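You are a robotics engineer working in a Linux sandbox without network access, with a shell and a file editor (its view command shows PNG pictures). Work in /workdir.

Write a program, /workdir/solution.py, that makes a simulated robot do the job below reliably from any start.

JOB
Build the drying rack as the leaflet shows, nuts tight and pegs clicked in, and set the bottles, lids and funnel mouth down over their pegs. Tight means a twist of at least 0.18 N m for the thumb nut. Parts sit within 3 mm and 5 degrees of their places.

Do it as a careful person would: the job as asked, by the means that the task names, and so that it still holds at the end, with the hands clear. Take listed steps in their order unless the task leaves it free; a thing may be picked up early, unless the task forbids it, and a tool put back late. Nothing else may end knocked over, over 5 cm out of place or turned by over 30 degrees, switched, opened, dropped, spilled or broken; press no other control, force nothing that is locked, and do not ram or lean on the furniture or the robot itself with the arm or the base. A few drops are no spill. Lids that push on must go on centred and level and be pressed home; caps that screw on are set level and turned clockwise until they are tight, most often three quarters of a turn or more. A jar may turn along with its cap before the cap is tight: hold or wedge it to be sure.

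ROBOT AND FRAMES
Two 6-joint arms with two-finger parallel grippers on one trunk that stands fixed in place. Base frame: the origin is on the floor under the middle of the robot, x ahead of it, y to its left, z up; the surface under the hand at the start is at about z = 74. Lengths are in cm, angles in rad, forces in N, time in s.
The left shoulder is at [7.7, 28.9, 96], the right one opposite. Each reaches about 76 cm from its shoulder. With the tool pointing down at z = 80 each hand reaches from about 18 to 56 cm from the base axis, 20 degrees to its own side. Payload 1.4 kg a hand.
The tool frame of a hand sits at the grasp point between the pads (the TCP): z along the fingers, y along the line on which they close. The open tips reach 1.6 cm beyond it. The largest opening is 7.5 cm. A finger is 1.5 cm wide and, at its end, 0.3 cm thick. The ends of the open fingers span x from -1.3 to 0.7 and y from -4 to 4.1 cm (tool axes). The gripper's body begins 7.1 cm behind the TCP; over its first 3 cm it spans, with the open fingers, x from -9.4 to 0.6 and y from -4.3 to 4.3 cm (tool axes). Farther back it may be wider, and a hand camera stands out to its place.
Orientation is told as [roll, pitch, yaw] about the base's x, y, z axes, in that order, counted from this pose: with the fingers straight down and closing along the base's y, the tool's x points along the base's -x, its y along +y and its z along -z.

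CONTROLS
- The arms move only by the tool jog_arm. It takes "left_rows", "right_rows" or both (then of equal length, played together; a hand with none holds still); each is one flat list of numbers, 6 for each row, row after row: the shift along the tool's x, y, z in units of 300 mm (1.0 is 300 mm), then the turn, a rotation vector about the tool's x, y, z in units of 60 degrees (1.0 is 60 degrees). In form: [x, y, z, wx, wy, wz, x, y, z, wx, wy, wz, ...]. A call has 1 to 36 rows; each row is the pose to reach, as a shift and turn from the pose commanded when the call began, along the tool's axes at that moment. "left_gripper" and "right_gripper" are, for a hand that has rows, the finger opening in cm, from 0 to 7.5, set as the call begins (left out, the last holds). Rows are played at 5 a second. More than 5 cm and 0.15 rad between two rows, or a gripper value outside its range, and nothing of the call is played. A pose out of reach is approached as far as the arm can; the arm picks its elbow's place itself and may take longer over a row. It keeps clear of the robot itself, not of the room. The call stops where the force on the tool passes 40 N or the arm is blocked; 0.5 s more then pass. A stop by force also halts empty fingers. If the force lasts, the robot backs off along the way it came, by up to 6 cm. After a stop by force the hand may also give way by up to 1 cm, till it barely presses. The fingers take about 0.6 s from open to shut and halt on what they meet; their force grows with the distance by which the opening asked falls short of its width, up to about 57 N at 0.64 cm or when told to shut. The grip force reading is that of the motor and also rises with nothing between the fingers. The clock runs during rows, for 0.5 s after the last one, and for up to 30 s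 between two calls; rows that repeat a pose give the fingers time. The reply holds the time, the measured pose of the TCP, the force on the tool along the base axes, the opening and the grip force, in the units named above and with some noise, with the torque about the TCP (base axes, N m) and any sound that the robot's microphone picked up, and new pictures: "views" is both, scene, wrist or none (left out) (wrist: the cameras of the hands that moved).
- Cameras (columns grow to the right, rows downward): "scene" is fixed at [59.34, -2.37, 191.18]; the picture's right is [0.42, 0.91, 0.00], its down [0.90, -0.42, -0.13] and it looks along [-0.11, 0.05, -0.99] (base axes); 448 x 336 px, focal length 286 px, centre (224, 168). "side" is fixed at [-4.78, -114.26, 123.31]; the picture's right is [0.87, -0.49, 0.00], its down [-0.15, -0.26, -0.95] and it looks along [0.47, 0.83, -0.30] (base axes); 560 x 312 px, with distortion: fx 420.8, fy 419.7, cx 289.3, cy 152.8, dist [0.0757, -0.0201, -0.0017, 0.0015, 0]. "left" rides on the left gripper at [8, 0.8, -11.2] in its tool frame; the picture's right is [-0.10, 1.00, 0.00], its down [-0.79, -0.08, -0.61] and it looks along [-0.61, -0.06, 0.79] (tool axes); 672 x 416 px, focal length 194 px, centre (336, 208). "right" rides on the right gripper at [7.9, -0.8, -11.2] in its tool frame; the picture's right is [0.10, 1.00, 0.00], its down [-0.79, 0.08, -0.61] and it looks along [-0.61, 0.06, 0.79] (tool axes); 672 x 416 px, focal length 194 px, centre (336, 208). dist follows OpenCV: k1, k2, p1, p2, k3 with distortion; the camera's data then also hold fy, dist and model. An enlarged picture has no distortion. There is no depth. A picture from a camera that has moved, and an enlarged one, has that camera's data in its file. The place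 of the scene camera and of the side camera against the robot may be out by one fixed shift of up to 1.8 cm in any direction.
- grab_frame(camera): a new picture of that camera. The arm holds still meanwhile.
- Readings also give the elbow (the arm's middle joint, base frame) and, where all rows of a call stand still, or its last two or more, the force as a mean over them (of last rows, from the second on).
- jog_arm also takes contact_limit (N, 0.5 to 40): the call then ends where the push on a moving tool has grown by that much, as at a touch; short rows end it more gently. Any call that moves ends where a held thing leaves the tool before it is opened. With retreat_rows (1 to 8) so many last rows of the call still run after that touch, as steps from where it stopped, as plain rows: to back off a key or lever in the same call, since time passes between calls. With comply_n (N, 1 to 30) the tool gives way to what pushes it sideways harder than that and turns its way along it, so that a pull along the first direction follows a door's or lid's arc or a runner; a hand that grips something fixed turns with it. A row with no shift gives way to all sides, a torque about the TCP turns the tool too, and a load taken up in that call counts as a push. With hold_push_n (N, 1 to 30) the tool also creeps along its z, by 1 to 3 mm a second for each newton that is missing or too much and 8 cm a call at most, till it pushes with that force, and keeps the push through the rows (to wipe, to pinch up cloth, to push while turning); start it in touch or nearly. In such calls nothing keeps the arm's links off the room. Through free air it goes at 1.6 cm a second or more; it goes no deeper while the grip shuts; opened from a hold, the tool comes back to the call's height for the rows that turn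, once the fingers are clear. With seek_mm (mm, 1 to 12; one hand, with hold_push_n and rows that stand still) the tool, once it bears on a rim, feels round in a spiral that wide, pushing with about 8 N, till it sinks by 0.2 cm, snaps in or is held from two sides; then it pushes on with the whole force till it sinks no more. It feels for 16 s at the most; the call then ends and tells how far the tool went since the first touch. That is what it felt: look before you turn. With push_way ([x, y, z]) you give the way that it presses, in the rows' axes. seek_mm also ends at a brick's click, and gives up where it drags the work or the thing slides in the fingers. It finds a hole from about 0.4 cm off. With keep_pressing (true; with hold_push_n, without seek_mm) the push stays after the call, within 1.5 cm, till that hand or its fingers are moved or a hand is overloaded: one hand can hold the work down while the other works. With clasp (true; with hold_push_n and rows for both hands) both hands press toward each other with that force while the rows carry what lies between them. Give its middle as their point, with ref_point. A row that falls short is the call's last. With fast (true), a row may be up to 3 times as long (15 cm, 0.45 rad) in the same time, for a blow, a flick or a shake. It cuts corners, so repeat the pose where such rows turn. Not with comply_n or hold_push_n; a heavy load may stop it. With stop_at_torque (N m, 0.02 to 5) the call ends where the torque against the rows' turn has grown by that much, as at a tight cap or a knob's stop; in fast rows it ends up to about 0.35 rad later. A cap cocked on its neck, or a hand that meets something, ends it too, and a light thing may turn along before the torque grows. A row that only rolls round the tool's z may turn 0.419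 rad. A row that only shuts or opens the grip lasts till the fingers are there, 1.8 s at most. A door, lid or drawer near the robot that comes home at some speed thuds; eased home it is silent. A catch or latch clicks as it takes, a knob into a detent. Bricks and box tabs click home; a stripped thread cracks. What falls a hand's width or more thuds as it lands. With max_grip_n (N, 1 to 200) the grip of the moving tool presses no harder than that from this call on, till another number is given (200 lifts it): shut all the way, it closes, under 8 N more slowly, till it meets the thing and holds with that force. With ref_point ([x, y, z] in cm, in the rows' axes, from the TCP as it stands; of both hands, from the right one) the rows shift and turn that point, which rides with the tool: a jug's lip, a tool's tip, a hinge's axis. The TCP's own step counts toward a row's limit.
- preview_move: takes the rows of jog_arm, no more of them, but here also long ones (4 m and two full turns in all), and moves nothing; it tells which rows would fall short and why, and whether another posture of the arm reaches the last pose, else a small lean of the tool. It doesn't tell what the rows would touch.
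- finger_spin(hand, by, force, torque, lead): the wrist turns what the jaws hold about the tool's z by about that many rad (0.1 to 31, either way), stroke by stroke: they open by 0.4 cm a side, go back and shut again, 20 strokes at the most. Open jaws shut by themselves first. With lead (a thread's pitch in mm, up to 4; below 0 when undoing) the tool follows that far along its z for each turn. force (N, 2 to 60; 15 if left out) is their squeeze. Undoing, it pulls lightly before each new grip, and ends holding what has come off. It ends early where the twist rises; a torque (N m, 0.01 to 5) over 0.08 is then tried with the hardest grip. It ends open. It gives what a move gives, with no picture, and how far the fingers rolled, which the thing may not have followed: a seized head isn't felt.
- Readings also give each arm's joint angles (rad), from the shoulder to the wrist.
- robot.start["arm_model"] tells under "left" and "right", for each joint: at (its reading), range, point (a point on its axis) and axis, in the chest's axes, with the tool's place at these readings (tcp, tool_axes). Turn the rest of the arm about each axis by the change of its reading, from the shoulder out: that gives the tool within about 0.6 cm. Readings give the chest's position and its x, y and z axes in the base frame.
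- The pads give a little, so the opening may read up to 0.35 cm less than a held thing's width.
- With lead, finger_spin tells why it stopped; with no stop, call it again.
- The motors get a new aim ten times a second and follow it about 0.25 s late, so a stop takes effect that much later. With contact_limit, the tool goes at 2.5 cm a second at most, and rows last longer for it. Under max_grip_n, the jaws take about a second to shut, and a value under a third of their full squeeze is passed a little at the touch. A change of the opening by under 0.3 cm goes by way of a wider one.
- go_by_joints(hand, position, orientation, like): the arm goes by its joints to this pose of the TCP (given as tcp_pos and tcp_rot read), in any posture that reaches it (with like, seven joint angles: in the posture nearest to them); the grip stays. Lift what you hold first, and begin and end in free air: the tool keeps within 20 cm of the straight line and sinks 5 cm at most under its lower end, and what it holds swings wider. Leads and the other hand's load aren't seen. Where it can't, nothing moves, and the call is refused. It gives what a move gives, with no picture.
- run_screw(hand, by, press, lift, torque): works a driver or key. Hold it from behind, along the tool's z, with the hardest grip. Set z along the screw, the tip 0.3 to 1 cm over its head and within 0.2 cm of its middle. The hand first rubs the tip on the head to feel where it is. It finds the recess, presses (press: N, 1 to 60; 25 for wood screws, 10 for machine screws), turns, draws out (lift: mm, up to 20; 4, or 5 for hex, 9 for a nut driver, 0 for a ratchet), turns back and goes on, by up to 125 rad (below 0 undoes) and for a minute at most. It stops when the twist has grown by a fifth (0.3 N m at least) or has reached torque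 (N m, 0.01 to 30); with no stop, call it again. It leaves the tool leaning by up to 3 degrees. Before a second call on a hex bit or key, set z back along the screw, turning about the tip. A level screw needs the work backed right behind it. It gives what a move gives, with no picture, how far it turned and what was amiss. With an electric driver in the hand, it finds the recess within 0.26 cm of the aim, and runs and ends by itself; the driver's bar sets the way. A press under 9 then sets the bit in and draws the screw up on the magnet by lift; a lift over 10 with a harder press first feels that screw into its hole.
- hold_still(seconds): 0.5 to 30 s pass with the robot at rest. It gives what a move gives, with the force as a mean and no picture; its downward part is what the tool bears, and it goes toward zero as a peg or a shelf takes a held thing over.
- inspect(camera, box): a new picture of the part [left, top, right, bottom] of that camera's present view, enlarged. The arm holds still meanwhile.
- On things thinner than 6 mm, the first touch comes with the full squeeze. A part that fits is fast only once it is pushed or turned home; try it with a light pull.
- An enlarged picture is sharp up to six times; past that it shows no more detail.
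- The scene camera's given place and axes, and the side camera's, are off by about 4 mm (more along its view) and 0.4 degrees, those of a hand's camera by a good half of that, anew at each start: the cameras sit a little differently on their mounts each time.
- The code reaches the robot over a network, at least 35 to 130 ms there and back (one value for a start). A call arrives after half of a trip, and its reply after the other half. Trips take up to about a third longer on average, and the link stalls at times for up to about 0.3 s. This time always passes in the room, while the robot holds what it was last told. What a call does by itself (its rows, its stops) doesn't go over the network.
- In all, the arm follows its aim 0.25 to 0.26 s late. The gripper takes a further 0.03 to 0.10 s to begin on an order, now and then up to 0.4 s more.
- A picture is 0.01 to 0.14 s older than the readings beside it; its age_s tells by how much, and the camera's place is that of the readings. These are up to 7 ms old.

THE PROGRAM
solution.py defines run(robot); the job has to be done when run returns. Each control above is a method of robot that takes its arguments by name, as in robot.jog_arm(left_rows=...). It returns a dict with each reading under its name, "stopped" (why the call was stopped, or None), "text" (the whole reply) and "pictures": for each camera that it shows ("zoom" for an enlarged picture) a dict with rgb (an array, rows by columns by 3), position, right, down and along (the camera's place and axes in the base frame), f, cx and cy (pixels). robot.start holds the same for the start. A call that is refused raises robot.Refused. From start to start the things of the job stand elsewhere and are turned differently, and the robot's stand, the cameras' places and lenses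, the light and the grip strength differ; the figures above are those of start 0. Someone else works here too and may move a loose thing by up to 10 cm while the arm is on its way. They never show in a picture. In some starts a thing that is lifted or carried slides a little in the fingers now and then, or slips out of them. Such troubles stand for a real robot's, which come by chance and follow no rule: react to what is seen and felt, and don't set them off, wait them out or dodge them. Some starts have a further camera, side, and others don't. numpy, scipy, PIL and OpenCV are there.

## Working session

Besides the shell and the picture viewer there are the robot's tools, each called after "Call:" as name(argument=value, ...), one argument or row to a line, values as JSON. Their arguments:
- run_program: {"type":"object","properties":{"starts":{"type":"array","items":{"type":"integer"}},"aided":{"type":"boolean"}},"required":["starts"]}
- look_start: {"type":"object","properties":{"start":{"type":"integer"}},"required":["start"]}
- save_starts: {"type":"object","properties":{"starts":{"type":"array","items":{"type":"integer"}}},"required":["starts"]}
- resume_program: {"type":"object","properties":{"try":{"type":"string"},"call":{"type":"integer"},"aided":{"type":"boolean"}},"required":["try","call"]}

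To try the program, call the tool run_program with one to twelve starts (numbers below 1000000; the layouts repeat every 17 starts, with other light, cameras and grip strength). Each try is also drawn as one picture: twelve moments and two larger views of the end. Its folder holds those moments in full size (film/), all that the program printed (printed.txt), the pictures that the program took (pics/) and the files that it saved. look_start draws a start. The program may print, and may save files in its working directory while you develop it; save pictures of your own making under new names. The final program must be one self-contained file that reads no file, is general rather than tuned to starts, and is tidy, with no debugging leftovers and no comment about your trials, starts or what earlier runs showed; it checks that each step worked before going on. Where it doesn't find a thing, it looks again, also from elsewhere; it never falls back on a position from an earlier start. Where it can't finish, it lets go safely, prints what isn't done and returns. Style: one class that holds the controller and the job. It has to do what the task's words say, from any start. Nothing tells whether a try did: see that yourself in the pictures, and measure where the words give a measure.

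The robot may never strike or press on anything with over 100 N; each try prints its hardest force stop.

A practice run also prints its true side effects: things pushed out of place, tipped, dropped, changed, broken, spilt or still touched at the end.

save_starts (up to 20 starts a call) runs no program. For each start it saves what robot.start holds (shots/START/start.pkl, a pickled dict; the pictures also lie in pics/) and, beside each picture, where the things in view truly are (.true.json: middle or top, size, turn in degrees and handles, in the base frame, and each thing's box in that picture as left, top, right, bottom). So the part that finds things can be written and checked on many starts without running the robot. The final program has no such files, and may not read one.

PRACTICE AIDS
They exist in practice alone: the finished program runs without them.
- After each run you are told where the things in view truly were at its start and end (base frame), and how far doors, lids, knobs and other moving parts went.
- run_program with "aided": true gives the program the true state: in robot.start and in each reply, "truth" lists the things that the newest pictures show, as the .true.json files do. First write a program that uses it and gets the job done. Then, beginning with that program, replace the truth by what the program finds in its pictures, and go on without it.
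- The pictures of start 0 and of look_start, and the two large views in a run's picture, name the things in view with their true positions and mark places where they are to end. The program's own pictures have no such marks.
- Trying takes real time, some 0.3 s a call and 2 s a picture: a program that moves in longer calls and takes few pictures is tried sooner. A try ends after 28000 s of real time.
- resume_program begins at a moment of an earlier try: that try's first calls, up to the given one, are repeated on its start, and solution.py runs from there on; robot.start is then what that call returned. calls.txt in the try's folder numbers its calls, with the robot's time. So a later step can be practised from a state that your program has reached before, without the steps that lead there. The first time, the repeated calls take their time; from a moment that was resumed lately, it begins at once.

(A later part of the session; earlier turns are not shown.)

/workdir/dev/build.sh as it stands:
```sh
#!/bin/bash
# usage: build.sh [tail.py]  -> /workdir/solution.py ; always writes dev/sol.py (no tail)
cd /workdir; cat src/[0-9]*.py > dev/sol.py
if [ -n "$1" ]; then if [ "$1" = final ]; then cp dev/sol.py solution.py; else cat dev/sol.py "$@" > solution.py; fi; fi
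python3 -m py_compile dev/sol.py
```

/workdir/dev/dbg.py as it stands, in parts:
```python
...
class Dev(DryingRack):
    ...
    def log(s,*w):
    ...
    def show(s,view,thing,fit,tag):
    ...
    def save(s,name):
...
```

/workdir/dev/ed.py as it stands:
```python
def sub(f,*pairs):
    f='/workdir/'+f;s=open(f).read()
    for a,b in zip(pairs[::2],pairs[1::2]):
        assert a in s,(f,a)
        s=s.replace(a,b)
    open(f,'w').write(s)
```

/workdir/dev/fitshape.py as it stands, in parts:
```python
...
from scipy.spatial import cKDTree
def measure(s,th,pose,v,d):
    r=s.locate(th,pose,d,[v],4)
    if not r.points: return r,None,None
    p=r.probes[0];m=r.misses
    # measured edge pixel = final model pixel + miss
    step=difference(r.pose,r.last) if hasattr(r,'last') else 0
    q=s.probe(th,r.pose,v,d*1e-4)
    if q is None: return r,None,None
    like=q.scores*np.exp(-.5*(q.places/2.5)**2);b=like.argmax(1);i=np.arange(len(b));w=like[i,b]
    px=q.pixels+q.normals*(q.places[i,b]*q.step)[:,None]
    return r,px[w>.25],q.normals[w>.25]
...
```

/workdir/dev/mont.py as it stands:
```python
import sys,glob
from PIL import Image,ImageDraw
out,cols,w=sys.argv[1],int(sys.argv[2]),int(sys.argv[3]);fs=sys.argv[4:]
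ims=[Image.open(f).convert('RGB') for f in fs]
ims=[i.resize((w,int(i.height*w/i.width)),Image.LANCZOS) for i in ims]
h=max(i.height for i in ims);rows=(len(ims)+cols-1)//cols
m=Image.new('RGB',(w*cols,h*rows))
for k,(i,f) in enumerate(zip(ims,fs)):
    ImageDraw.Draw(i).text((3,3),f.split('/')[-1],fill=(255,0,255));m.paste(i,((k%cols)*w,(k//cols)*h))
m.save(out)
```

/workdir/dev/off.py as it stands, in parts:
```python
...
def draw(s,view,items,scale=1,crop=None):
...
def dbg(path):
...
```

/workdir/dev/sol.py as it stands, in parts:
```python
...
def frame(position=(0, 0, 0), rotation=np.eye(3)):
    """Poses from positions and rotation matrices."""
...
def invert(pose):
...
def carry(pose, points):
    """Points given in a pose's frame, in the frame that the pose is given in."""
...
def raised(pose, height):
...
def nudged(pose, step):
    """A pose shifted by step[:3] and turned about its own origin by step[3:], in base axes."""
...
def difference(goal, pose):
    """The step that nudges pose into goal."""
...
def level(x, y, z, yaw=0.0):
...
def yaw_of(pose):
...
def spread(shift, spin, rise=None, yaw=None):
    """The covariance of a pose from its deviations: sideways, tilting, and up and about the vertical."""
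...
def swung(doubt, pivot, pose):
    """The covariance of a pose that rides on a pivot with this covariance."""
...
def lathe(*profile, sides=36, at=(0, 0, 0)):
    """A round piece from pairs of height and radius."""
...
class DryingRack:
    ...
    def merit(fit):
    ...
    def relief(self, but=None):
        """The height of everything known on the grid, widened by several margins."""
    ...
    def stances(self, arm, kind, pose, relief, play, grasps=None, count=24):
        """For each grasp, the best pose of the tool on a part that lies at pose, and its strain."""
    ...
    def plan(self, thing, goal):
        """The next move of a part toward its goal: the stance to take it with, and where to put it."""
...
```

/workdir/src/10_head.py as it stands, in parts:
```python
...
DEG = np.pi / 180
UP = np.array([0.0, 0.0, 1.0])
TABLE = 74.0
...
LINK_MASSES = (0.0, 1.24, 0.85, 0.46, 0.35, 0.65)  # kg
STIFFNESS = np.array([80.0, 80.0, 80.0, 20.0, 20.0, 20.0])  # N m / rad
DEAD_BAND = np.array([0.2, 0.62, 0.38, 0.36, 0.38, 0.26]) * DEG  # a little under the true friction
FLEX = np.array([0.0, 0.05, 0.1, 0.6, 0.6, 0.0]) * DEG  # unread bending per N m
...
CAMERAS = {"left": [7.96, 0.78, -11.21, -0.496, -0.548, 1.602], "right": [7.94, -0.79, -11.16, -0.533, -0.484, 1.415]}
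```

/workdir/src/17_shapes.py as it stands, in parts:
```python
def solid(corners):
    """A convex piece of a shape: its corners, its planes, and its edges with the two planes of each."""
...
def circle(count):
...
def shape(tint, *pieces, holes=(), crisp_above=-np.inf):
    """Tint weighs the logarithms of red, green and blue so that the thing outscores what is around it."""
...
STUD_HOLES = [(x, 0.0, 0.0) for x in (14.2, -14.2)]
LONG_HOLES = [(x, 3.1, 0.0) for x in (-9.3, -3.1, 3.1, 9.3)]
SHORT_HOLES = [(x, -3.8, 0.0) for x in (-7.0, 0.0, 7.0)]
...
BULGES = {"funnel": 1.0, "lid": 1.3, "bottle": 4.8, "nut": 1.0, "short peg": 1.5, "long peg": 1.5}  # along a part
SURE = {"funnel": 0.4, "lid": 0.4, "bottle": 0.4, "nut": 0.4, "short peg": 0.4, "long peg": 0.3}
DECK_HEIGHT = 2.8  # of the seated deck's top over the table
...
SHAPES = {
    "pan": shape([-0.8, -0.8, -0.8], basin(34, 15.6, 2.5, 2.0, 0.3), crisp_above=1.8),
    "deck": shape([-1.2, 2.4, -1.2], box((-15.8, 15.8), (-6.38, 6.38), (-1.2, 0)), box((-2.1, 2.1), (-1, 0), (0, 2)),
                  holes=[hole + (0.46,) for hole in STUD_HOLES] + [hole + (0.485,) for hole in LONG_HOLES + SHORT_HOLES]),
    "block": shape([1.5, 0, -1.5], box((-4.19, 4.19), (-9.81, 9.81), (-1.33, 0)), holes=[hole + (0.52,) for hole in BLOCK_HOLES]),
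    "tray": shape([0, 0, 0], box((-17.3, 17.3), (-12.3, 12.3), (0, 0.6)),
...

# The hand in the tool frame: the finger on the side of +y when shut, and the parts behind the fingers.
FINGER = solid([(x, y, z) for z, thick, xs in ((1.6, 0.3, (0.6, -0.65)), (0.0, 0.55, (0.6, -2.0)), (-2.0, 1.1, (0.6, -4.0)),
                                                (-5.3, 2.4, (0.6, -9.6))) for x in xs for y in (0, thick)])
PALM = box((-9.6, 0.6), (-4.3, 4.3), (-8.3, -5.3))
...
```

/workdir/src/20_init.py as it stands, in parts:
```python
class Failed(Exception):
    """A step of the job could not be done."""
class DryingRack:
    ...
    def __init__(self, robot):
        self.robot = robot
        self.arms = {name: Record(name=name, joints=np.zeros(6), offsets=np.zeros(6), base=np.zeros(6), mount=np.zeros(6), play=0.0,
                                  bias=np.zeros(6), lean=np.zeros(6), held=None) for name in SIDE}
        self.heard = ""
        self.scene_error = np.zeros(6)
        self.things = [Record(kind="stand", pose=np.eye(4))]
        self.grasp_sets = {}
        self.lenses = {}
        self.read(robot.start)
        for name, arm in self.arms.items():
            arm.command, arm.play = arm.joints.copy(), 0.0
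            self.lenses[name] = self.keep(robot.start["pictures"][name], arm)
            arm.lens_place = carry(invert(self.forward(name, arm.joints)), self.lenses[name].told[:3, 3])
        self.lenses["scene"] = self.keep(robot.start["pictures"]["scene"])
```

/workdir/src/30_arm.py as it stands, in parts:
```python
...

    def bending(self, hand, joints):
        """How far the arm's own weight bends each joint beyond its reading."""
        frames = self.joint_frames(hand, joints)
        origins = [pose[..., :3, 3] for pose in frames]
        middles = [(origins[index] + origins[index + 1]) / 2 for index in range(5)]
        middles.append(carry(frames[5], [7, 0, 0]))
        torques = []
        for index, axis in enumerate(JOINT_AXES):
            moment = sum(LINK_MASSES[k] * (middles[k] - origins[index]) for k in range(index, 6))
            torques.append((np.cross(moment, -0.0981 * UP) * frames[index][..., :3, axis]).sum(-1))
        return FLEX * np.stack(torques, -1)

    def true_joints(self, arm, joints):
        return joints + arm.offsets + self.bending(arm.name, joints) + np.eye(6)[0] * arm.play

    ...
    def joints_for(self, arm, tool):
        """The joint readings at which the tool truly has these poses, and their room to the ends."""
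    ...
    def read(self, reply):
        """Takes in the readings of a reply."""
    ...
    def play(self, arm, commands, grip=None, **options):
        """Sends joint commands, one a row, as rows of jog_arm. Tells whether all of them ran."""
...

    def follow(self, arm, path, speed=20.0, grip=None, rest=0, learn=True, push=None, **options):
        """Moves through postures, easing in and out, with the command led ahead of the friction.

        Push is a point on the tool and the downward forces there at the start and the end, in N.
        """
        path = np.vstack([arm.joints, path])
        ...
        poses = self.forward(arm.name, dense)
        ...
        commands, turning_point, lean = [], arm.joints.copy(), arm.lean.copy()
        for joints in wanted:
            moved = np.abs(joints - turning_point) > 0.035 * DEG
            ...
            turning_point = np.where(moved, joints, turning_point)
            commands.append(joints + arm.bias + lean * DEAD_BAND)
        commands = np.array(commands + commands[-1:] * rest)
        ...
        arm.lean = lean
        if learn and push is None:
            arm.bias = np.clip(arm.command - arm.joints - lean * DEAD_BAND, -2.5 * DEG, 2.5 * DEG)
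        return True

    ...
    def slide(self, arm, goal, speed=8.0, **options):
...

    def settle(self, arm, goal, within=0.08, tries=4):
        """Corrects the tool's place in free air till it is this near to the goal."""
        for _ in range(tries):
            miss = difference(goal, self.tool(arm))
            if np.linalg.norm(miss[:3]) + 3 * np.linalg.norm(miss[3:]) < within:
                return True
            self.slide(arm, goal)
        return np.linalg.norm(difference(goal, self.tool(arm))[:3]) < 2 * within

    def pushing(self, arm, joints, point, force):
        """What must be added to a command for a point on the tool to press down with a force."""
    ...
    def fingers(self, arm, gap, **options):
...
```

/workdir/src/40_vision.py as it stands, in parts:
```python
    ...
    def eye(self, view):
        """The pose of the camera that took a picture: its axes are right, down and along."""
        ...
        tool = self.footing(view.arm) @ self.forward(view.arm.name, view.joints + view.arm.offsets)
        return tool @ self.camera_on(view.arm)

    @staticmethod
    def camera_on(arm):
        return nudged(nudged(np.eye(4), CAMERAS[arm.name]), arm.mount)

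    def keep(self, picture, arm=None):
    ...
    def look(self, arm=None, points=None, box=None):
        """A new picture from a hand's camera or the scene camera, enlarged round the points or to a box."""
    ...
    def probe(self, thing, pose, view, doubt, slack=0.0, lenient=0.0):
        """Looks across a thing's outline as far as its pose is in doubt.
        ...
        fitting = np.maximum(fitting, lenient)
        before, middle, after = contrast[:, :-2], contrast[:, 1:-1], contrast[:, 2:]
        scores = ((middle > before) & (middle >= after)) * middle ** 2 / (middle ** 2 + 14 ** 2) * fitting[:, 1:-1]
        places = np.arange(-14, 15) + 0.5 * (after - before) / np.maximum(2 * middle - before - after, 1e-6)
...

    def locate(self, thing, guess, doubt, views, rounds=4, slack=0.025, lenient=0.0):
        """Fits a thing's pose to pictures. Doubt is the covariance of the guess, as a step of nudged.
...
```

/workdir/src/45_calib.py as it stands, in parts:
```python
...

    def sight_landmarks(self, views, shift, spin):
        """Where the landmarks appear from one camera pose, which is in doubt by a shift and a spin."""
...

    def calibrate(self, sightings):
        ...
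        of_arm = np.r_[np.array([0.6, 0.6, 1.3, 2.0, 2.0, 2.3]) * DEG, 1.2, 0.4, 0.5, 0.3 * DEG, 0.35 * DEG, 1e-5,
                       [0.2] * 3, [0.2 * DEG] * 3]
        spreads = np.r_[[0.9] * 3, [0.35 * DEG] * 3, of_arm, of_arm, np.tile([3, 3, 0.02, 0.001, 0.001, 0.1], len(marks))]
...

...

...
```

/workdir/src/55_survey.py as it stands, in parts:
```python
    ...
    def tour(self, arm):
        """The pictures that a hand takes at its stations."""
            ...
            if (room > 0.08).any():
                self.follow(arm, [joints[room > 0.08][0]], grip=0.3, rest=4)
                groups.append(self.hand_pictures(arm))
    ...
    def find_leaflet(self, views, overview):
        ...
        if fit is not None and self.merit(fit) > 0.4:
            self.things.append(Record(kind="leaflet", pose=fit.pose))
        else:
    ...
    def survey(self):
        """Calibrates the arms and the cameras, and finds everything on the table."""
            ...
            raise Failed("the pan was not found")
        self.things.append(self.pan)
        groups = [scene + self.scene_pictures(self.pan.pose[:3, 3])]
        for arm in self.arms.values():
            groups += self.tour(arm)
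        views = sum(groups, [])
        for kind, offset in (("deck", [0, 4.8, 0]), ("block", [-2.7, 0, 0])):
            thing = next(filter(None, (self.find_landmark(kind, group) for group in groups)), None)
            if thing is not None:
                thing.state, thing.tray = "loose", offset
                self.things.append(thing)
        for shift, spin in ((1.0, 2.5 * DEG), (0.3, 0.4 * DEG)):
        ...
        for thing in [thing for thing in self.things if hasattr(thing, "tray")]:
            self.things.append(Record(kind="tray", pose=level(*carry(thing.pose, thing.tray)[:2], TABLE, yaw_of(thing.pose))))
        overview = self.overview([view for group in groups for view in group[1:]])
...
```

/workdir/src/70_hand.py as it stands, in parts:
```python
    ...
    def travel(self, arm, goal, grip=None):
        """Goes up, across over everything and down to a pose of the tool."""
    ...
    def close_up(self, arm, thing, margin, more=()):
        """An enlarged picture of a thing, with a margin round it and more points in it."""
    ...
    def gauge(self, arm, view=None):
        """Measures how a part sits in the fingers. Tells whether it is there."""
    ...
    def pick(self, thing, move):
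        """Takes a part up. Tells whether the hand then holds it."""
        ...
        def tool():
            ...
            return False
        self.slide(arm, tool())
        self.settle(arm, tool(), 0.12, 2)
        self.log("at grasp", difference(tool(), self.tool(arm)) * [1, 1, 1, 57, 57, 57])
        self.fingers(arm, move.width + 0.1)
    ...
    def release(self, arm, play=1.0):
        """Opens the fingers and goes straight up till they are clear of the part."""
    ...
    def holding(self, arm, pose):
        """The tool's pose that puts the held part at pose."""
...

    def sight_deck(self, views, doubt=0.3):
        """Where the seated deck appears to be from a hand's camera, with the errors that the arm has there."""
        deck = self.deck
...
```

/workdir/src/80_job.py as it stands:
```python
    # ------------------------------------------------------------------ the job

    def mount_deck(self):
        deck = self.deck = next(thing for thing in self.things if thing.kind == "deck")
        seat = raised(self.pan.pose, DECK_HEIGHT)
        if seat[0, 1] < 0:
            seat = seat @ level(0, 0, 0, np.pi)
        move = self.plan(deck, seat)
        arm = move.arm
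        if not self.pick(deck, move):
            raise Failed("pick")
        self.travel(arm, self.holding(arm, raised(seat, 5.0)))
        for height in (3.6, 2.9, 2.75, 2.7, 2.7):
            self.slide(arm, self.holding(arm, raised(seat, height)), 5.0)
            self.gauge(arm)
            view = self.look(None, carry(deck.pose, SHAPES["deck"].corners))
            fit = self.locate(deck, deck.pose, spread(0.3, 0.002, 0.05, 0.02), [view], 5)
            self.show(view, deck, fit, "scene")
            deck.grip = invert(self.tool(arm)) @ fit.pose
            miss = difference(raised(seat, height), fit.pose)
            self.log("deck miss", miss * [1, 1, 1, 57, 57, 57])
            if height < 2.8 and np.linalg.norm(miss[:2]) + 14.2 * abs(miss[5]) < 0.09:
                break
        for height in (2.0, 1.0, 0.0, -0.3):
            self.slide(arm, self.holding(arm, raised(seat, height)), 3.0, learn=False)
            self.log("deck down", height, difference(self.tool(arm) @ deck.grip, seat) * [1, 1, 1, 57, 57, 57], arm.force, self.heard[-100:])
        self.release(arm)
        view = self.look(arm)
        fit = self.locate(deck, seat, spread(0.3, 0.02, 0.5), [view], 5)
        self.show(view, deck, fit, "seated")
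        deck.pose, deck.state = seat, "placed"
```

View /tmp/m.png

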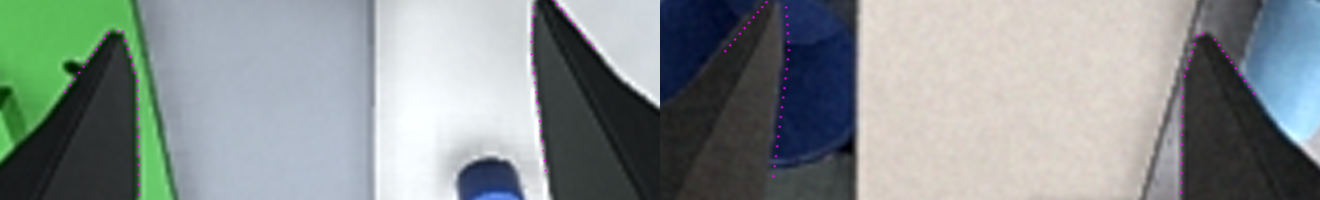

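```bash
cd /workdir; python3 - <<'E'
import sys;sys.path.insert(0,'dev')
from ed import sub
sub('src/10_head.py','DEAD_BAND = np.array([0.2, 0.62, 0.38, 0.36, 0.38, 0.26]) * DEG  # a little under the true friction',
'DEAD_BAND = np.array([0.23, 0.22, 0.24, 0.38, 0.34, 0.32]) * DEG  # of an unloaded joint, from its friction\nLOAD_BAND = 0.06 * DEG  # added to that per N m',
'20.0, 20.0, 20.0])','20.0, 20.0, 9.0])')
sub('src/30_arm.py','''    def bending(self, hand, joints):
        """How far the arm's own weight bends each joint beyond its reading."""''','''    def loads(self, hand, joints):
        """The torque of the arm's own weight on each joint."""''','return FLEX * np.stack(torques, -1)','return np.stack(torques, -1)',
'self.bending(arm.name, joints)','FLEX * self.loads(arm.name, joints)',
'learn=True, push','learn=0.12, push',
'for joints in wanted:','bands = DEAD_BAND + LOAD_BAND * np.abs(self.loads(arm.name, wanted))\n        for joints, band in zip(wanted, bands):',
'commands.append(joints + arm.bias + lean * DEAD_BAND)','commands.append(joints + arm.bias + lean * band)',
'''        if learn and push is None:
            arm.bias = np.clip(arm.command - arm.joints - lean * DEAD_BAND, -2.5 * DEG, 2.5 * DEG)''',
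'''        if push is None:
            arm.bias = arm.bias + learn * np.clip(wanted[-1] - arm.joints, -1.5 * DEG, 1.5 * DEG)''',
'''        """Corrects the tool's place in free air till it is this near to the goal."""
        for _ in range(tries):
            miss = difference(goal, self.tool(arm))
            if np.linalg.norm(miss[:3]) + 3 * np.linalg.norm(miss[3:]) < within:
                return True
            self.slide(arm, goal)
        return np.linalg.norm(difference(goal, self.tool(arm))[:3]) < 2 * within
''','''        """Goes straight to a goal in free air, and corrects the tool's place till it is this near."""
        aim = goal
        for _ in range(tries):
            self.slide(arm, aim, 6.0, rest=1, learn=0.0)
            miss = difference(goal, self.tool(arm))
            if np.linalg.norm(miss[:3]) < within:
                break
            aim = nudged(aim, 0.7 * miss)
''','within=0.08, tries=4','within=0.17, tries=3')
sub('src/17_shapes.py','''}

# The hand in the tool frame''','''    "fingertips": shape([-0.8, -0.8, -0.8], *[solid([(x, side * (3.786 + y), z) for z, thick, back in ((1.6, 0.256, -0.62), (-0.6, 0.655, -2.47))
                                                     for x in (0.52, back) for y in (0, thick)]) for side in (1, -1)], crisp_above=-0.3),
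}

# The hand in the tool frame''')
sub('src/20_init.py','bias=np.zeros(6), lean','camera=nudged(np.eye(4), CAMERAS[name]), bias=np.zeros(6), lean')
sub('src/40_vision.py','''        return tool @ self.camera_on(view.arm)

    @staticmethod
    def camera_on(arm):
        return nudged(nudged(np.eye(4), CAMERAS[arm.name]), arm.mount)
''','''        return tool @ nudged(np.eye(4), view.arm.mount) @ view.arm.camera
''')
sub('src/45_calib.py','[0.2] * 3, [0.2 * DEG] * 3]','[0.04] * 3, [0.25 * DEG] * 3]','''    def sight_landmarks(''','''    def sight_fingertips(self, arm, views):
        """Finds how a hand's camera sits on its mount, from pictures that show the open fingers."""
        things, self.things = self.things, []
        views = [Record(**{**vars(view), "eye": arm.camera, "hands": []}) for view in views]
        fit = self.locate(Record(kind="fingertips"), np.eye(4), swung(spread(0.2, 0.004), arm.camera, np.eye(4)), views, 5, 0.015)
        self.log("fingertips", fit.score, fit.points, difference(fit.pose, np.eye(4)) * [1, 1, 1, 57, 57, 57])
        self.things = things
        if self.merit(fit) > 0.35:
            arm.camera = invert(fit.pose) @ arm.camera

    def sight_landmarks(''')
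sub('src/55_survey.py','grip=0.3, rest=4)','grip=7.5, rest=4)','''            groups += self.tour(arm)
        views = sum(groups, [])
''','''            groups += self.tour(arm)
        views = sum(groups, [])
        for arm in self.arms.values():
            self.sight_fingertips(arm, [view for view in views if view.arm is arm])
        for view in views:
            view.eye = self.eye(view)
''')
sub('src/70_hand.py','''        self.slide(arm, tool())
        self.settle(arm, tool(), 0.12, 2)
''','''        self.settle(arm, tool())
''')
s=open('src/70_hand.py').read();s=s[:s.index('\n    def sight_deck')]+'''
    def sight_rack(self, views):
        """Moves the rack and all that is on it to where a hand's camera sees it from its present posture."""
        deck = self.deck
        guess = level(*deck.pose[:2, 3], TABLE + DECK_HEIGHT, yaw_of(deck.pose))
        for shift, yaw in ((0.3, 0.01), (1.5, 0.08)):
            doubt = swung(spread(0.2, 0.01), views[0].eye, guess) + spread(shift, 0, 0, yaw)
            fit = self.locate(deck, guess, doubt, views, 5)
            self.show(views[-1], deck, fit, "rack")
            if self.merit(fit) > 0.35:
                step = fit.pose @ invert(deck.pose)
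                for thing in self.things:
                    if thing.state == "placed":
                        thing.pose = step @ thing.pose
                return True
        return False

    def line_up(self, arm, place, heights):
        """Lowers the held part over a place in the deck's frame, measuring both at each height."""
        thing = arm.held
        for height in heights:
            self.slide(arm, self.holding(arm, raised(self.deck.pose @ place, height)), 6.0, rest=1)
            thing.pose = self.tool(arm) @ thing.grip
            views = [self.look(arm), self.close_up(arm, thing, 1.5, [(self.deck.pose @ place)[:3, 3]])]
            if not (self.gauge(arm, views[1]) and self.sight_rack(views)):
                return False
            self.log("miss", height, difference(raised(self.deck.pose @ place, height), thing.pose) * [1, 1, 1, 57, 57, 57])
        return True

    def tap_in(self, arm, goal, entry, sunk, force=7.0):
        """Moves the held part round in widening circles on the rim of its place, tapping it down, till it sinks in."""
        thing, pose = arm.held, raised(goal, entry)
        ends = np.array(STUD_HOLES if thing.kind == "deck" else [(0, 0, 0)])
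        for count, radius in enumerate((0.08, 0.18, 0.28, 0.2, 0.38, 0.48)):
            offsets = np.vstack([np.zeros((0 if count else 4, 3)), circle(12 if radius < 0.2 else 18) * radius])
            commands = self.joints_for(arm, self.holding(arm, frame(offsets) @ pose))[0] + arm.bias
            push = self.pushing(arm, commands[0], thing.grip[:3, 3], 1.0)
            self.play(arm, commands + np.resize([-2.0, force], len(commands))[:, None] * push)
            arm.lean = np.zeros(6)
            thing.pose = self.tool(arm) @ thing.grip
            self.log("tapped", radius, difference(thing.pose, goal) * [1, 1, 1, 57, 57, 57])
            if (carry(thing.pose, ends) - carry(goal, ends))[:, 2].max() < sunk:
                return True
        return False
''';open('src/70_hand.py','w').write(s)
sub('src/20_init.py','Record(kind="stand", pose=np.eye(4))','Record(kind="stand", pose=np.eye(4), state="fixed")')
sub('src/55_survey.py','Record(kind="leaflet", pose','Record(kind="leaflet", state="fixed", pose','Record(kind="tray", pose','Record(kind="tray", state="fixed", pose','        self.things.append(self.pan)','        self.pan.state = "placed"\n        self.things.append(self.pan)')
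sub('src/17_shapes.py','SURE = {"funnel": 0.4, "lid": 0.4, "bottle": 0.4, "nut": 0.4,','SURE = {"funnel": 0.33, "lid": 0.35, "bottle": 0.35, "nut": 0.35,')
open('src/80_job.py','w').write('''
    # ------------------------------------------------------------------ the job

    def mount_deck(self):
        deck = self.deck = next(thing for thing in self.things if thing.kind == "deck")
        seat = raised(self.pan.pose, DECK_HEIGHT)
        if seat[0, 1] < 0:
            seat = seat @ level(0, 0, 0, np.pi)
        move = self.plan(deck, seat)
        arm = move.arm
        if not self.pick(deck, move):
            raise Failed("pick")
        self.travel(arm, self.holding(arm, raised(seat, 5.0)))
        self.gauge(arm)
        self.settle(arm, self.holding(arm, raised(seat, 2.9)))
        self.gauge(arm)
        view = self.look(arm)
        fit = self.locate(self.pan, self.pan.pose, swung(spread(0.2, 0.01), view.eye, self.pan.pose), [view], 5)
        self.show(view, self.pan, fit, "pan")
        view = self.look(None, carry(deck.pose, SHAPES["deck"].corners) * [1.02, 1.02, 1])
        for thing in (deck, self.pan):
            self.show(view, thing, self.locate(thing, thing.pose, spread(0.3, 0.002, 0.05, 0.02), [view], 5), "scene")
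        if not self.tap_in(arm, seat, 2.4, 1.95, 9.0):
            raise Failed("deck")
        for height in (1.2, 0.0):
            self.slide(arm, self.holding(arm, raised(seat, height)), 3.0, push=(deck.grip[:3, 3], 3, 3))
        self.release(arm)
        deck.pose, deck.state = seat, "placed"
        self.sight_rack([self.look(arm)])
''')
E
cat > dev/t_b.py <<'E'
D=[1,1,1,57,57,57]
def steps(s):
    s.survey();s.save('survey')
    for t in s.things: s.log(t.kind,t.pose[:3,3],t.pose[:3,2])
    s.mount_deck();s.save('deck')
    for kind,holes in (('long peg',LONG_HOLES[::-1]),('short peg',SHORT_HOLES[::-1])):
        place=frame(np.array(holes[0])-1.03*UP);goal=s.deck.pose@place
        t,m=min(((t,s.plan(t,goal)) for t in s.things if t.kind==kind),key=lambda p:p[1].cost+10*(not p[1].direct));a=m.arm
        s.log(kind,t.pose[:3,3],m.cost,a.name,m.direct,m.grasp[:3,2:].T)
        if not m.direct or not s.pick(t,m): s.log('no pick');return
        e=s.stances(a,kind,goal,s.relief(t),1.0,Record(tools=invert(t.grip)[None],widths=np.array([m.width])))
        s.log(e.costs);goal=e.tools[0]@t.grip;place=invert(s.deck.pose)@goal
        s.travel(a,s.holding(a,raised(goal,4.5)))
        s.line_up(a,place,(3,1.5));goal=s.deck.pose@place;s.save('peg')
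        if not s.tap_in(a,goal,1.0,.7,6): return
        for F in (4,8,12,16,20,24,28):
            s.slide(a,s.holding(a,goal),2,push=(t.grip[:3,3],F,F),rest=1)
            s.log(F,difference(s.tool(a)@t.grip,goal)*D,a.force,[l for l in s.heard.split('\n') if 'click' in l or 'ound' in l or 'stop' in l])
            if 'click' in s.heard: break
        s.slide(a,s.holding(a,goal),2,push=(t.grip[:3,3],0,0));s.gauge(a)
        s.release(a);t.pose=goal;t.state='placed';V=[s.look(a),s.close_up(a,t,2)];s.sight_rack(V)
        s.show(V[1],t,s.locate(t,t.pose,spread(.05,.02,.2),V[1:],5),'check');s.save(kind[0])
E
dev/build.sh dev/dbg.py dev/t_b.py
```

```text
(no output)
```

Call:
run_program(
  starts=[13,3],
)

```text
start 13: the program ran to its end; ended at 160 s after 102 calls; force stops 0; side effects: none; picture: runs/027_start13/film.png
truly, at the start (base frame, cm): drip pan middle [43.6, -3.0, 76.0], turned -90.0 degrees; peg deck middle [41.2, 24.7, 76.2], turned -2.0 degrees; wide-mouth bottle middle [30.3, -28.1, 76.7], turned 90.0 degrees; deep lid middle [43.0, 35.7, 75.9], turned -16.0 degrees; wide-mouth bottle middle [30.3, -35.7, 76.7], turned 90.0 degrees; deep lid middle [61.4, 49.0, 75.3], turned -71.0 degrees; wide-mouth bottle middle [30.3, -43.3, 76.7], turned 90.0 degrees; deep lid middle [29.5, 6.0, 75.3], turned 129.0 degrees; small funnel middle [55.1, 36.2, 77.9], turned -95.0 degrees; thumb nut middle [51.6, -45.8, 75.4], turned 138.0 degrees; thumb nut middle [56.6, -17.0, 74.8], turned -91.0 degrees; long peg middle [57.6, -33.4, 78.0], turned 42.0 degrees; long peg middle [22.1, -12.4, 77.4], turned -97.0 degrees; long peg middle [20.3, -38.3, 77.4], turned 174.0 degrees; long peg middle [40.2, -52.8, 77.4], turned -103.0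 degrees; short peg middle [51.0, -35.0, 76.2], turned -97.0 degrees
truly, at the end (base frame, cm): drip pan middle [43.6, -3.0, 76.0], turned -90.0 degrees; peg deck middle [43.5, -2.9, 77.2], turned -90.0 degrees; wide-mouth bottle middle [30.3, -28.1, 76.7], turned 90.0 degrees; deep lid middle [43.0, 35.7, 75.9], turned -16.0 degrees; wide-mouth bottle middle [30.3, -35.7, 76.7], turned 90.0 degrees; deep lid middle [61.4, 49.0, 75.3], turned -71.0 degrees; wide-mouth bottle middle [30.3, -43.3, 76.7], turned 90.0 degrees; deep lid middle [29.5, 6.0, 75.3], turned 129.0 degrees; small funnel middle [55.1, 36.2, 77.9], turned -95.0 degrees; thumb nut middle [51.6, -45.8, 75.4], turned 138.0 degrees; thumb nut middle [56.6, -17.0, 74.8], turned -91.0 degrees; long peg middle [57.6, -33.4, 78.0], turned 42.0 degrees; long peg middle [22.1, -12.4, 77.4], turned -97.0 degrees; long peg middle [20.3, -38.3, 77.4], turned 174.0 degrees; long peg middle [40.2, -52.8, 77.4], turned -103.0 degrees; short peg middle [51.0, -35.0, 76.2], turned -97.0 degrees

start 3: the program ran to its end; ended at 142 s after 101 calls; force stops 0; side effects: none; picture: runs/027_start3/film.png
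truly, at the start (base frame, cm): drip pan middle [53.6, 12.0, 76.0], turned -90.0 degrees; peg deck middle [51.1, 40.2, 76.2], turned 0.0 degrees; wide-mouth bottle middle [38.9, -11.7, 76.7], turned 90.0 degrees; deep lid middle [44.4, 51.1, 75.9], turned 93.0 degrees; wide-mouth bottle middle [38.9, -19.3, 76.7], turned 90.0 degrees; deep lid middle [63.7, 61.3, 75.3], turned 82.0 degrees; wide-mouth bottle middle [38.9, -26.9, 76.7], turned 90.0 degrees; deep lid middle [31.0, 36.6, 75.3], turned -42.0 degrees; small funnel middle [65.0, 51.6, 77.9], turned -84.0 degrees; thumb nut middle [60.0, -18.6, 75.4], turned 95.0 degrees; thumb nut middle [69.5, -21.1, 74.8], turned 138.0 degrees; long peg middle [33.7, 5.1, 77.4], turned 41.0 degrees; long peg middle [56.4, -35.2, 77.4], turned -80.0 degrees; long peg middle [68.2, -2.4, 77.4], turned 91.0 degrees; long peg middle [39.7, -1.4, 77.4], turned 177.0 degrees; short peg middle [38.0, 3.7, 75.6], turned -7.0 degrees
truly, at the end (base frame, cm): drip pan middle [53.6, 12.0, 76.0], turned -90.0 degrees; peg deck middle [53.5, 12.0, 77.2], turned -90.0 degrees; wide-mouth bottle middle [38.9, -11.7, 76.7], turned 90.0 degrees; deep lid middle [44.4, 51.1, 75.9], turned 93.0 degrees; wide-mouth bottle middle [38.9, -19.3, 76.7], turned 90.0 degrees; deep lid middle [63.7, 61.3, 75.3], turned 82.0 degrees; wide-mouth bottle middle [38.9, -26.9, 76.7], turned 90.0 degrees; deep lid middle [31.0, 36.6, 75.3], turned -42.0 degrees; small funnel middle [65.0, 51.6, 77.9], turned -84.0 degrees; thumb nut middle [60.0, -18.6, 75.4], turned 95.0 degrees; thumb nut middle [69.5, -21.1, 74.8], turned 138.0 degrees; long peg middle [33.7, 5.1, 77.4], turned 41.0 degrees; long peg middle [56.4, -35.2, 77.4], turned -80.0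 degrees; long peg middle [68.2, -2.4, 77.4], turned 91.0 degrees; long peg middle [39.7, -1.4, 77.4], turned 177.0 degrees; short peg middle [38.0, 3.7, 75.6], turned -7.0 degrees
```

```bash
cd /workdir; for d in runs/027*; do echo $d; grep -v -E '#[0-9]+\] (funnel|lid|bottle|nut|short peg|long peg) [01] |travel' $d/out.txt | cut -c1-200; done
```

```text
runs/027_start13
[68s c3 #69] fingertips 0.865 875 [ 0.22 -0.28 -0.16  0.03 -0.04  0.16]
[68s c3 #69] fingertips 0.843 882 [-0.21 -0.12  0.56  0.17 -0.04 -0.1 ]
[68s c11 #69] calibrated 26 0.696 [array([ 0.57, -0.16,  0.54,  1.27, -2.06,  3.94]), array([ 0.23,  0.16, -2.12, -4.03, -0.35, -1.68])]
[68s c15 #69] calibrated 31 0.684 [array([ 0.53,  0.04,  0.18,  1.52, -2.1 ,  3.96]), array([ 0.27,  0.41, -2.14, -4.22, -0.37, -1.67])]
[68s c17 #69] leaflet [np.float64(0.07), np.float64(0.1), np.float64(0.48), np.float64(0.48), np.float64(0.07), np.float64(0.1)] [20.69  2.81  0.  ]
[68s c30 #69] SAVED survey call 69
[68s c30 #69] stand [0. 0. 0.] [0. 0. 1.]
[68s c30 #69] pan [44.2  -2.99 74.  ] [-0.  0.  1.]
[68s c30 #69] deck [41.71 24.65 75.81] [-0.  0.  1.]
[68s c30 #69] block [ 44.42 -35.63  75.95] [ 0. -0.  1.]
[68s c30 #69] tray [41.83 29.44 74.  ] [0. 0. 1.]
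[68s c30 #69] tray [ 41.72 -35.64  74.  ] [0. 0. 1.]
[68s c30 #69] leaflet [64.9  -0.19 74.  ] [-0.  0.  1.]
[68s c30 #69] funnel [55.34 36.07 74.7 ] [ 0.01 -0.04  1.  ]
[68s c30 #69] lid [61.83 49.01 73.96] [-0.01 -0.01  1.  ]
[68s c30 #69] lid [30.07  5.92 74.15] [-0.01 -0.01  1.  ]
[68s c30 #69] lid [43.5  35.62 74.63] [-0.02 -0.01  1.  ]
[68s c30 #69] bottle [ 35.5  -43.52  76.65] [-1.   -0.01 -0.02]
[68s c30 #69] bottle [ 35.45 -35.79  76.81] [-1.   -0.02 -0.04]
[68s c30 #69] bottle [ 35.41 -28.21  76.73] [-1.  0. -0.]
[68s c30 #69] nut [ 57.14 -17.02  74.09] [0.06 0.02 1.  ]
[68s c30 #69] nut [ 52.34 -45.94  74.59] [ 0.04 -0.02  1.  ]
[68s c30 #69] short peg [ 51.77 -35.11  74.8 ] [-0.08  0.01  1.  ]
[68s c30 #69] short peg [ 21.24 -24.89  74.06] [-0.03  0.04  1.  ]
[68s c30 #69] short peg [ 26.85 -19.7   74.13] [-0.   -0.04  1.  ]
[68s c30 #69] long peg [ 58.28 -33.46  74.75] [-0.02  0.    1.  ]
[68s c30 #69] long peg [ 22.65 -12.53  74.19] [-0.01  0.01  1.  ]
[68s c30 #69] long peg [ 21.06 -38.67  74.01] [-0.01 -0.02  1.  ]
[68s c30 #69] long peg [ 63.65 -22.74  75.14] [ 0.03  1.   -0.01]
[99s c30 #71]   (1) examine deck score 0.77 109 moved [-0.01 -0.    0.01 -0.09  0.08  0.12]
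[101s c30 #74]   (2) examine deck score 0.74 78 moved [ 0.01 -0.    0.01  0.   -0.16 -0.16]
[102s c30 #75] at grasp [ 0.07  0.03  0.04 -0.04 -0.27 -0.17]
[105s c30 #77] shut 1.16 1.0 57.7
[107s c30 #79]   (3) gauge deck score 0.8 96 moved [-0.02  0.01 -0.02  0.14  0.06  0.09]
[111s c30 #81]   (4) gauge deck score 0.86 96 moved [-0.   -0.   -0.01  0.01  0.09 -0.05]
[115s c31 #85]   (5) gauge deck score 0.87 96 moved [-0.   -0.   -0.   -0.03  0.03 -0.01]
[115s c31 #86]   (6) pan pan score 0.0 0 moved [0. 0. 0. 0. 0. 0.]
[115s c31 #87]   (7) scene deck score 0.6 146 moved [-0.04  0.05  0.04 -0.   -0.03  0.01]
[115s c31 #87]   (8) scene pan score 0.56 41 moved [ 0.05  0.06 -0.01 -0.02 -0.01  0.  ]
[122s c31 #88] tapped 0.08 [-0.17  0.16  2.26  0.31  0.53  0.2 ]
[128s c31 #89] tapped 0.18 [-0.16  0.11  2.19  0.19  0.52  0.1 ]
[136s c31 #90] tapped 0.28 [-0.25  0.1   0.43  0.63  1.37  0.05]
[141s c31 #95]   (9) rack deck score 0.65 115 moved [-0.09  0.01  0.14 -0.18  0.03  0.02]
[141s c31 #95] SAVED deck call 95
[141s c33 #95] long peg [ 58.28 -33.46  74.75] 0.396 right True [[ 0.38  0.   -0.92]
 [-0.08  0.    4.47]]
[154s c34 #98]   (10) examine long peg score 0.6 71 moved [ 0.32 -0.03 -0.26  0.27  0.88  1.74]
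[158s c34 #101]   (11) examine long peg score 0.09 78 moved [-0.11  0.03  0.09 -0.06  0.09  0.02]
[160s c34 #102] no pick
[160s c34 #102] END
runs/027_start3
[74s c3 #69] fingertips 0.871 882 [ 0.1   0.21  0.16 -0.05  0.01 -0.1 ]
[74s c4 #69] fingertips 0.872 868 [-0.   -0.02 -0.22 -0.06 -0.11  0.2 ]
[74s c11 #69] calibrated 26 0.593 [array([-0.72,  0.25, -0.56, -0.69,  2.3 ,  0.32]), array([ 0.28,  0.07, -0.2 , -0.44, -0.51,  0.26])]
[74s c15 #69] calibrated 30 0.567 [array([-0.7 ,  0.18, -0.54, -0.58,  2.37,  0.32]), array([ 0.31,  0.46,  0.12, -0.98, -0.45,  0.17])]
[74s c17 #69] leaflet [np.float64(0.09), np.float64(0.14), np.float64(0.45), np.float64(0.45), np.float64(0.08), np.float64(0.1)] [18.74 -2.61  0.01]
[74s c21 #69] SAVED survey call 69
[74s c21 #69] stand [0. 0. 0.] [0. 0. 1.]
[74s c21 #69] pan [53.65 12.14 74.  ] [-0.  0.  1.]
[74s c21 #69] deck [51.08 40.3  75.81] [-0.  0.  1.]
[74s c21 #69] block [ 52.31 -18.95  75.95] [ 0. -0.  1.]
[74s c21 #69] tray [51.07 45.1  74.  ] [0. 0. 1.]
[74s c21 #69] tray [ 49.61 -18.96  74.  ] [0. 0. 1.]
[74s c21 #69] leaflet [72.39  9.53 74.  ] [-0.  0.  1.]
[74s c21 #69] funnel [64.79 51.67 74.61] [-0.01  0.03  1.  ]
[74s c21 #69] lid [63.64 61.42 73.98] [0.01 0.   1.  ]
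[74s c21 #69] lid [31.   36.7  74.01] [ 0.01 -0.03  1.  ]
[74s c21 #69] lid [44.39 51.16 74.66] [-0.02 -0.01  1.  ]
[74s c21 #69] bottle [ 43.32 -19.14  76.72] [-1.   -0.   -0.01]
[74s c21 #69] bottle [ 43.32 -26.77  76.7 ] [-1.   -0.   -0.01]
[74s c21 #69] bottle [ 43.31 -11.53  76.72] [-1.   -0.   -0.01]
[74s c21 #69] nut [ 69.47 -20.99  74.07] [ 0.03 -0.02  1.  ]
[74s c21 #69] nut [ 59.97 -18.43  74.67] [ 0.   -0.02  1.  ]
[74s c21 #69] short peg [ 62.2  -29.03  74.72] [-0.06  0.03  1.  ]
[74s c21 #69] short peg [ 65.09 -10.67  74.75] [-0.12 -0.05  0.99]
[74s c21 #69] short peg [38.04  3.86 74.14] [ 0.   -0.01  1.  ]
[74s c21 #69] long peg [68.27 -2.26 74.08] [-0.02  0.01  1.  ]
[74s c21 #69] long peg [39.7  -1.2  74.09] [-0.  0.  1.]
[74s c21 #69] long peg [33.67  5.24 74.13] [-0.    0.01  1.  ]
[74s c21 #69] long peg [ 56.5  -35.09  74.06] [-0.02  0.02  1.  ]
[96s c21 #71]   (1) examine deck score 0.88 100 moved [ 0.03 -0.04 -0.04 -0.11  0.1  -0.02]
[98s c21 #74]   (2) examine deck score 0.8 76 moved [-0.02  0.05 -0.01  0.09 -0.01  0.09]
[100s c21 #75] at grasp [-0.01 -0.02  0.12 -0.13 -0.25 -0.09]
[102s c21 #77] shut 1.17 1.0 50.2
[105s c21 #79]   (3) gauge deck score 0.88 93 moved [ 0.06  0.07  0.05  0.14 -0.07  0.05]
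[110s c21 #81]   (4) gauge deck score 0.87 93 moved [-0.   -0.   -0.   -0.01  0.1  -0.02]
[114s c22 #85]   (5) gauge deck score 0.85 93 moved [ 0.    0.    0.01 -0.03 -0.07  0.05]
[114s c22 #86]   (6) pan pan score 0.0 0 moved [0. 0. 0. 0. 0. 0.]
[114s c22 #87]   (7) scene deck score 0.67 127 moved [-0.15 -0.07  0.04 -0.02 -0.   -0.2 ]
[114s c22 #87]   (8) scene pan score 0.55 75 moved [-0.18  0.18 -0.03  0.03  0.   -0.35]
[118s c22 #88] tapped 0.08 [-0.37  0.09  2.23  0.13  0.75  0.09]
[121s c22 #89] tapped 0.18 [-0.29  0.13  2.21  0.24  0.53  0.29]
[125s c22 #90] tapped 0.28 [-0.11  0.07  0.25  0.41  1.19  0.03]
[131s c22 #95]   (9) rack deck score 0.77 113 moved [-0.05  0.02  0.08 -0.08 -0.11  0.04]
[131s c22 #95] SAVED deck call 95
[131s c24 #95] long peg [39.7  -1.2  74.09] 0.414 left True [[ 0.5   0.   -0.87]
 [-0.09  0.    4.46]]
[137s c24 #97]   (10) examine long peg score 0.43 74 moved [ 0.01 -0.01 -0.23  0.09  0.16  0.31]
[140s c24 #100]   (11) examine long peg score 0.22 81 moved [0.06 0.01 0.07 0.15 0.04 0.29]
[142s c24 #101] no pick
[142s c24 #101] END
```

```bash
cd /workdir; python3 dev/mont.py /tmp/m.png 2 672 runs/027_start{13,3}/dbg/{010,011}.jpg
```

```text
(no output)
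```

View /tmp/m.png

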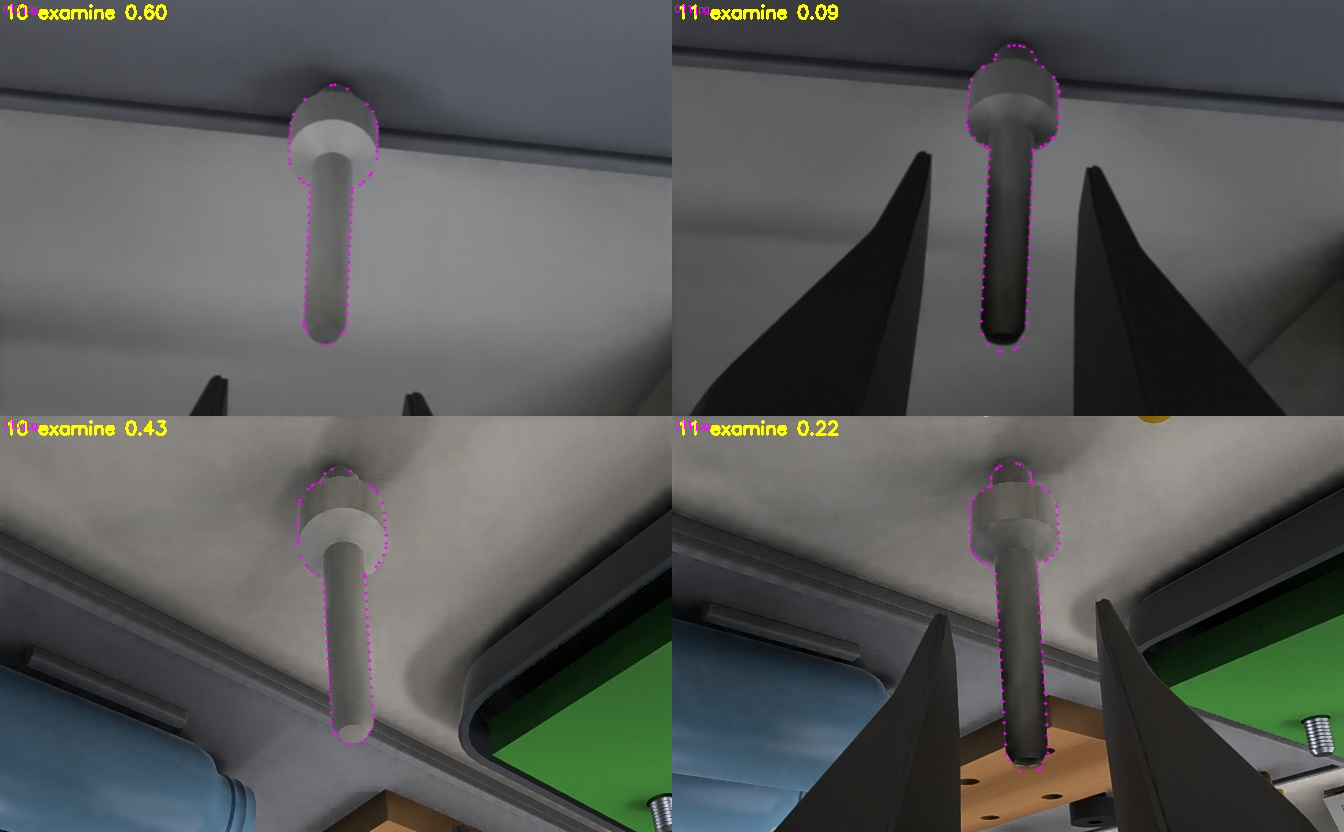

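```bash
cd /workdir; python3 - <<'E'
import sys;sys.path.insert(0,'dev')
from ed import sub
sub('src/40_vision.py','middle ** 2 / (middle ** 2 + 14 ** 2) * fitting','middle ** 2 / (middle ** 2 + faint ** 2) * fitting','        before, middle, after =','        faint = 14 - lenient * np.clip(9 - 0.06 * strips[:, 4:-4].mean(2), 0, 9)\n        before, middle, after =')
sub('dev/fitshape.py','r=s.locate(th,pose,d,[v],4)','r=s.locate(th,pose,d,[v],4,.015,LEN[0])','q=s.probe(th,r.pose,v,d*1e-4)','q=s.probe(th,r.pose,v,d*1e-4,.012,LEN[0])','def measure','LEN=[.8]\ndef measure')
E
dev/build.sh; cat > /tmp/a.py <<'E'
from fitshape import *
def make(L,ch,rt,r0,r1,z0,z1,z2,rc,rs,r2,c2): return shape([0,0,0],lathe((0,r2),(c2,rs),(z0+.05,rs)),lathe((z0,rc),(z1,rc),(z2,r0)),lathe((z2-.05,r0),(L-ch,r1),(L,rt)))
items=[]
for st,fl in ((13,74.6),(3,74)):
  for n in ('010','011'):
    s,t,v,d=dbg(f'027_start{st}/dbg/{n}')
    items.append([s,v,level(*d['pose'][:2,3],fl),spread(.15,.01,.07),t])
fit('long peg',make,[6.8,.25,.27,.44,.41,1.0,1.9,2.2,.95,.45,.33,.13],[.1,.1,.1,.05,.05,.1,.1,.1,.05,.05,.1,.1],items,6)
cv2.imwrite('/tmp/m.png',np.hstack([draw(I[0],I[1],[(I[4],I[5].pose)],3,800)[60:740,230:570] for I in items])[...,::-1]);print([(I[5].score,I[5].pose[:3,3]) for I in items])
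E
dev/py /tmp/a.py
```

```text
long peg [6.771 0.245 0.267 0.442 0.4   1.005 1.898 2.199 0.95  0.461 0.366 0.125] n 276 mad 0.473
long peg [6.76  0.242 0.27  0.444 0.397 0.993 1.896 2.207 0.95  0.465 0.371 0.1  ] n 283 mad 0.373
long peg [6.746 0.231 0.285 0.444 0.396 1.013 1.914 2.199 0.95  0.467 0.364 0.113] n 286 mad 0.333
long peg [6.744 0.229 0.285 0.445 0.396 1.012 1.908 2.196 0.952 0.467 0.363 0.107] n 284 mad 0.263
long peg [6.743 0.236 0.287 0.445 0.396 1.011 1.911 2.197 0.952 0.467 0.38  0.102] n 284 mad 0.276
long peg [6.744 0.237 0.284 0.444 0.397 1.012 1.911 2.197 0.952 0.469 0.383 0.11 ] n 285 mad 0.258
   sd [0.033 0.027 0.015 0.005 0.004 0.04  0.038 0.095 0.005 0.01  0.044 0.045]
[(np.float64(0.59216567495329), array([ 58.53, -33.5 ,  74.62])), (np.float64(0.674898948917831), array([ 58.5 , -33.46,  74.58])), (np.float64(0.585596201838675), array([39.66, -1.15, 73.99])), (np.float64(0.6147636043851751), array([39.76, -1.2 , 73.95]))]
```

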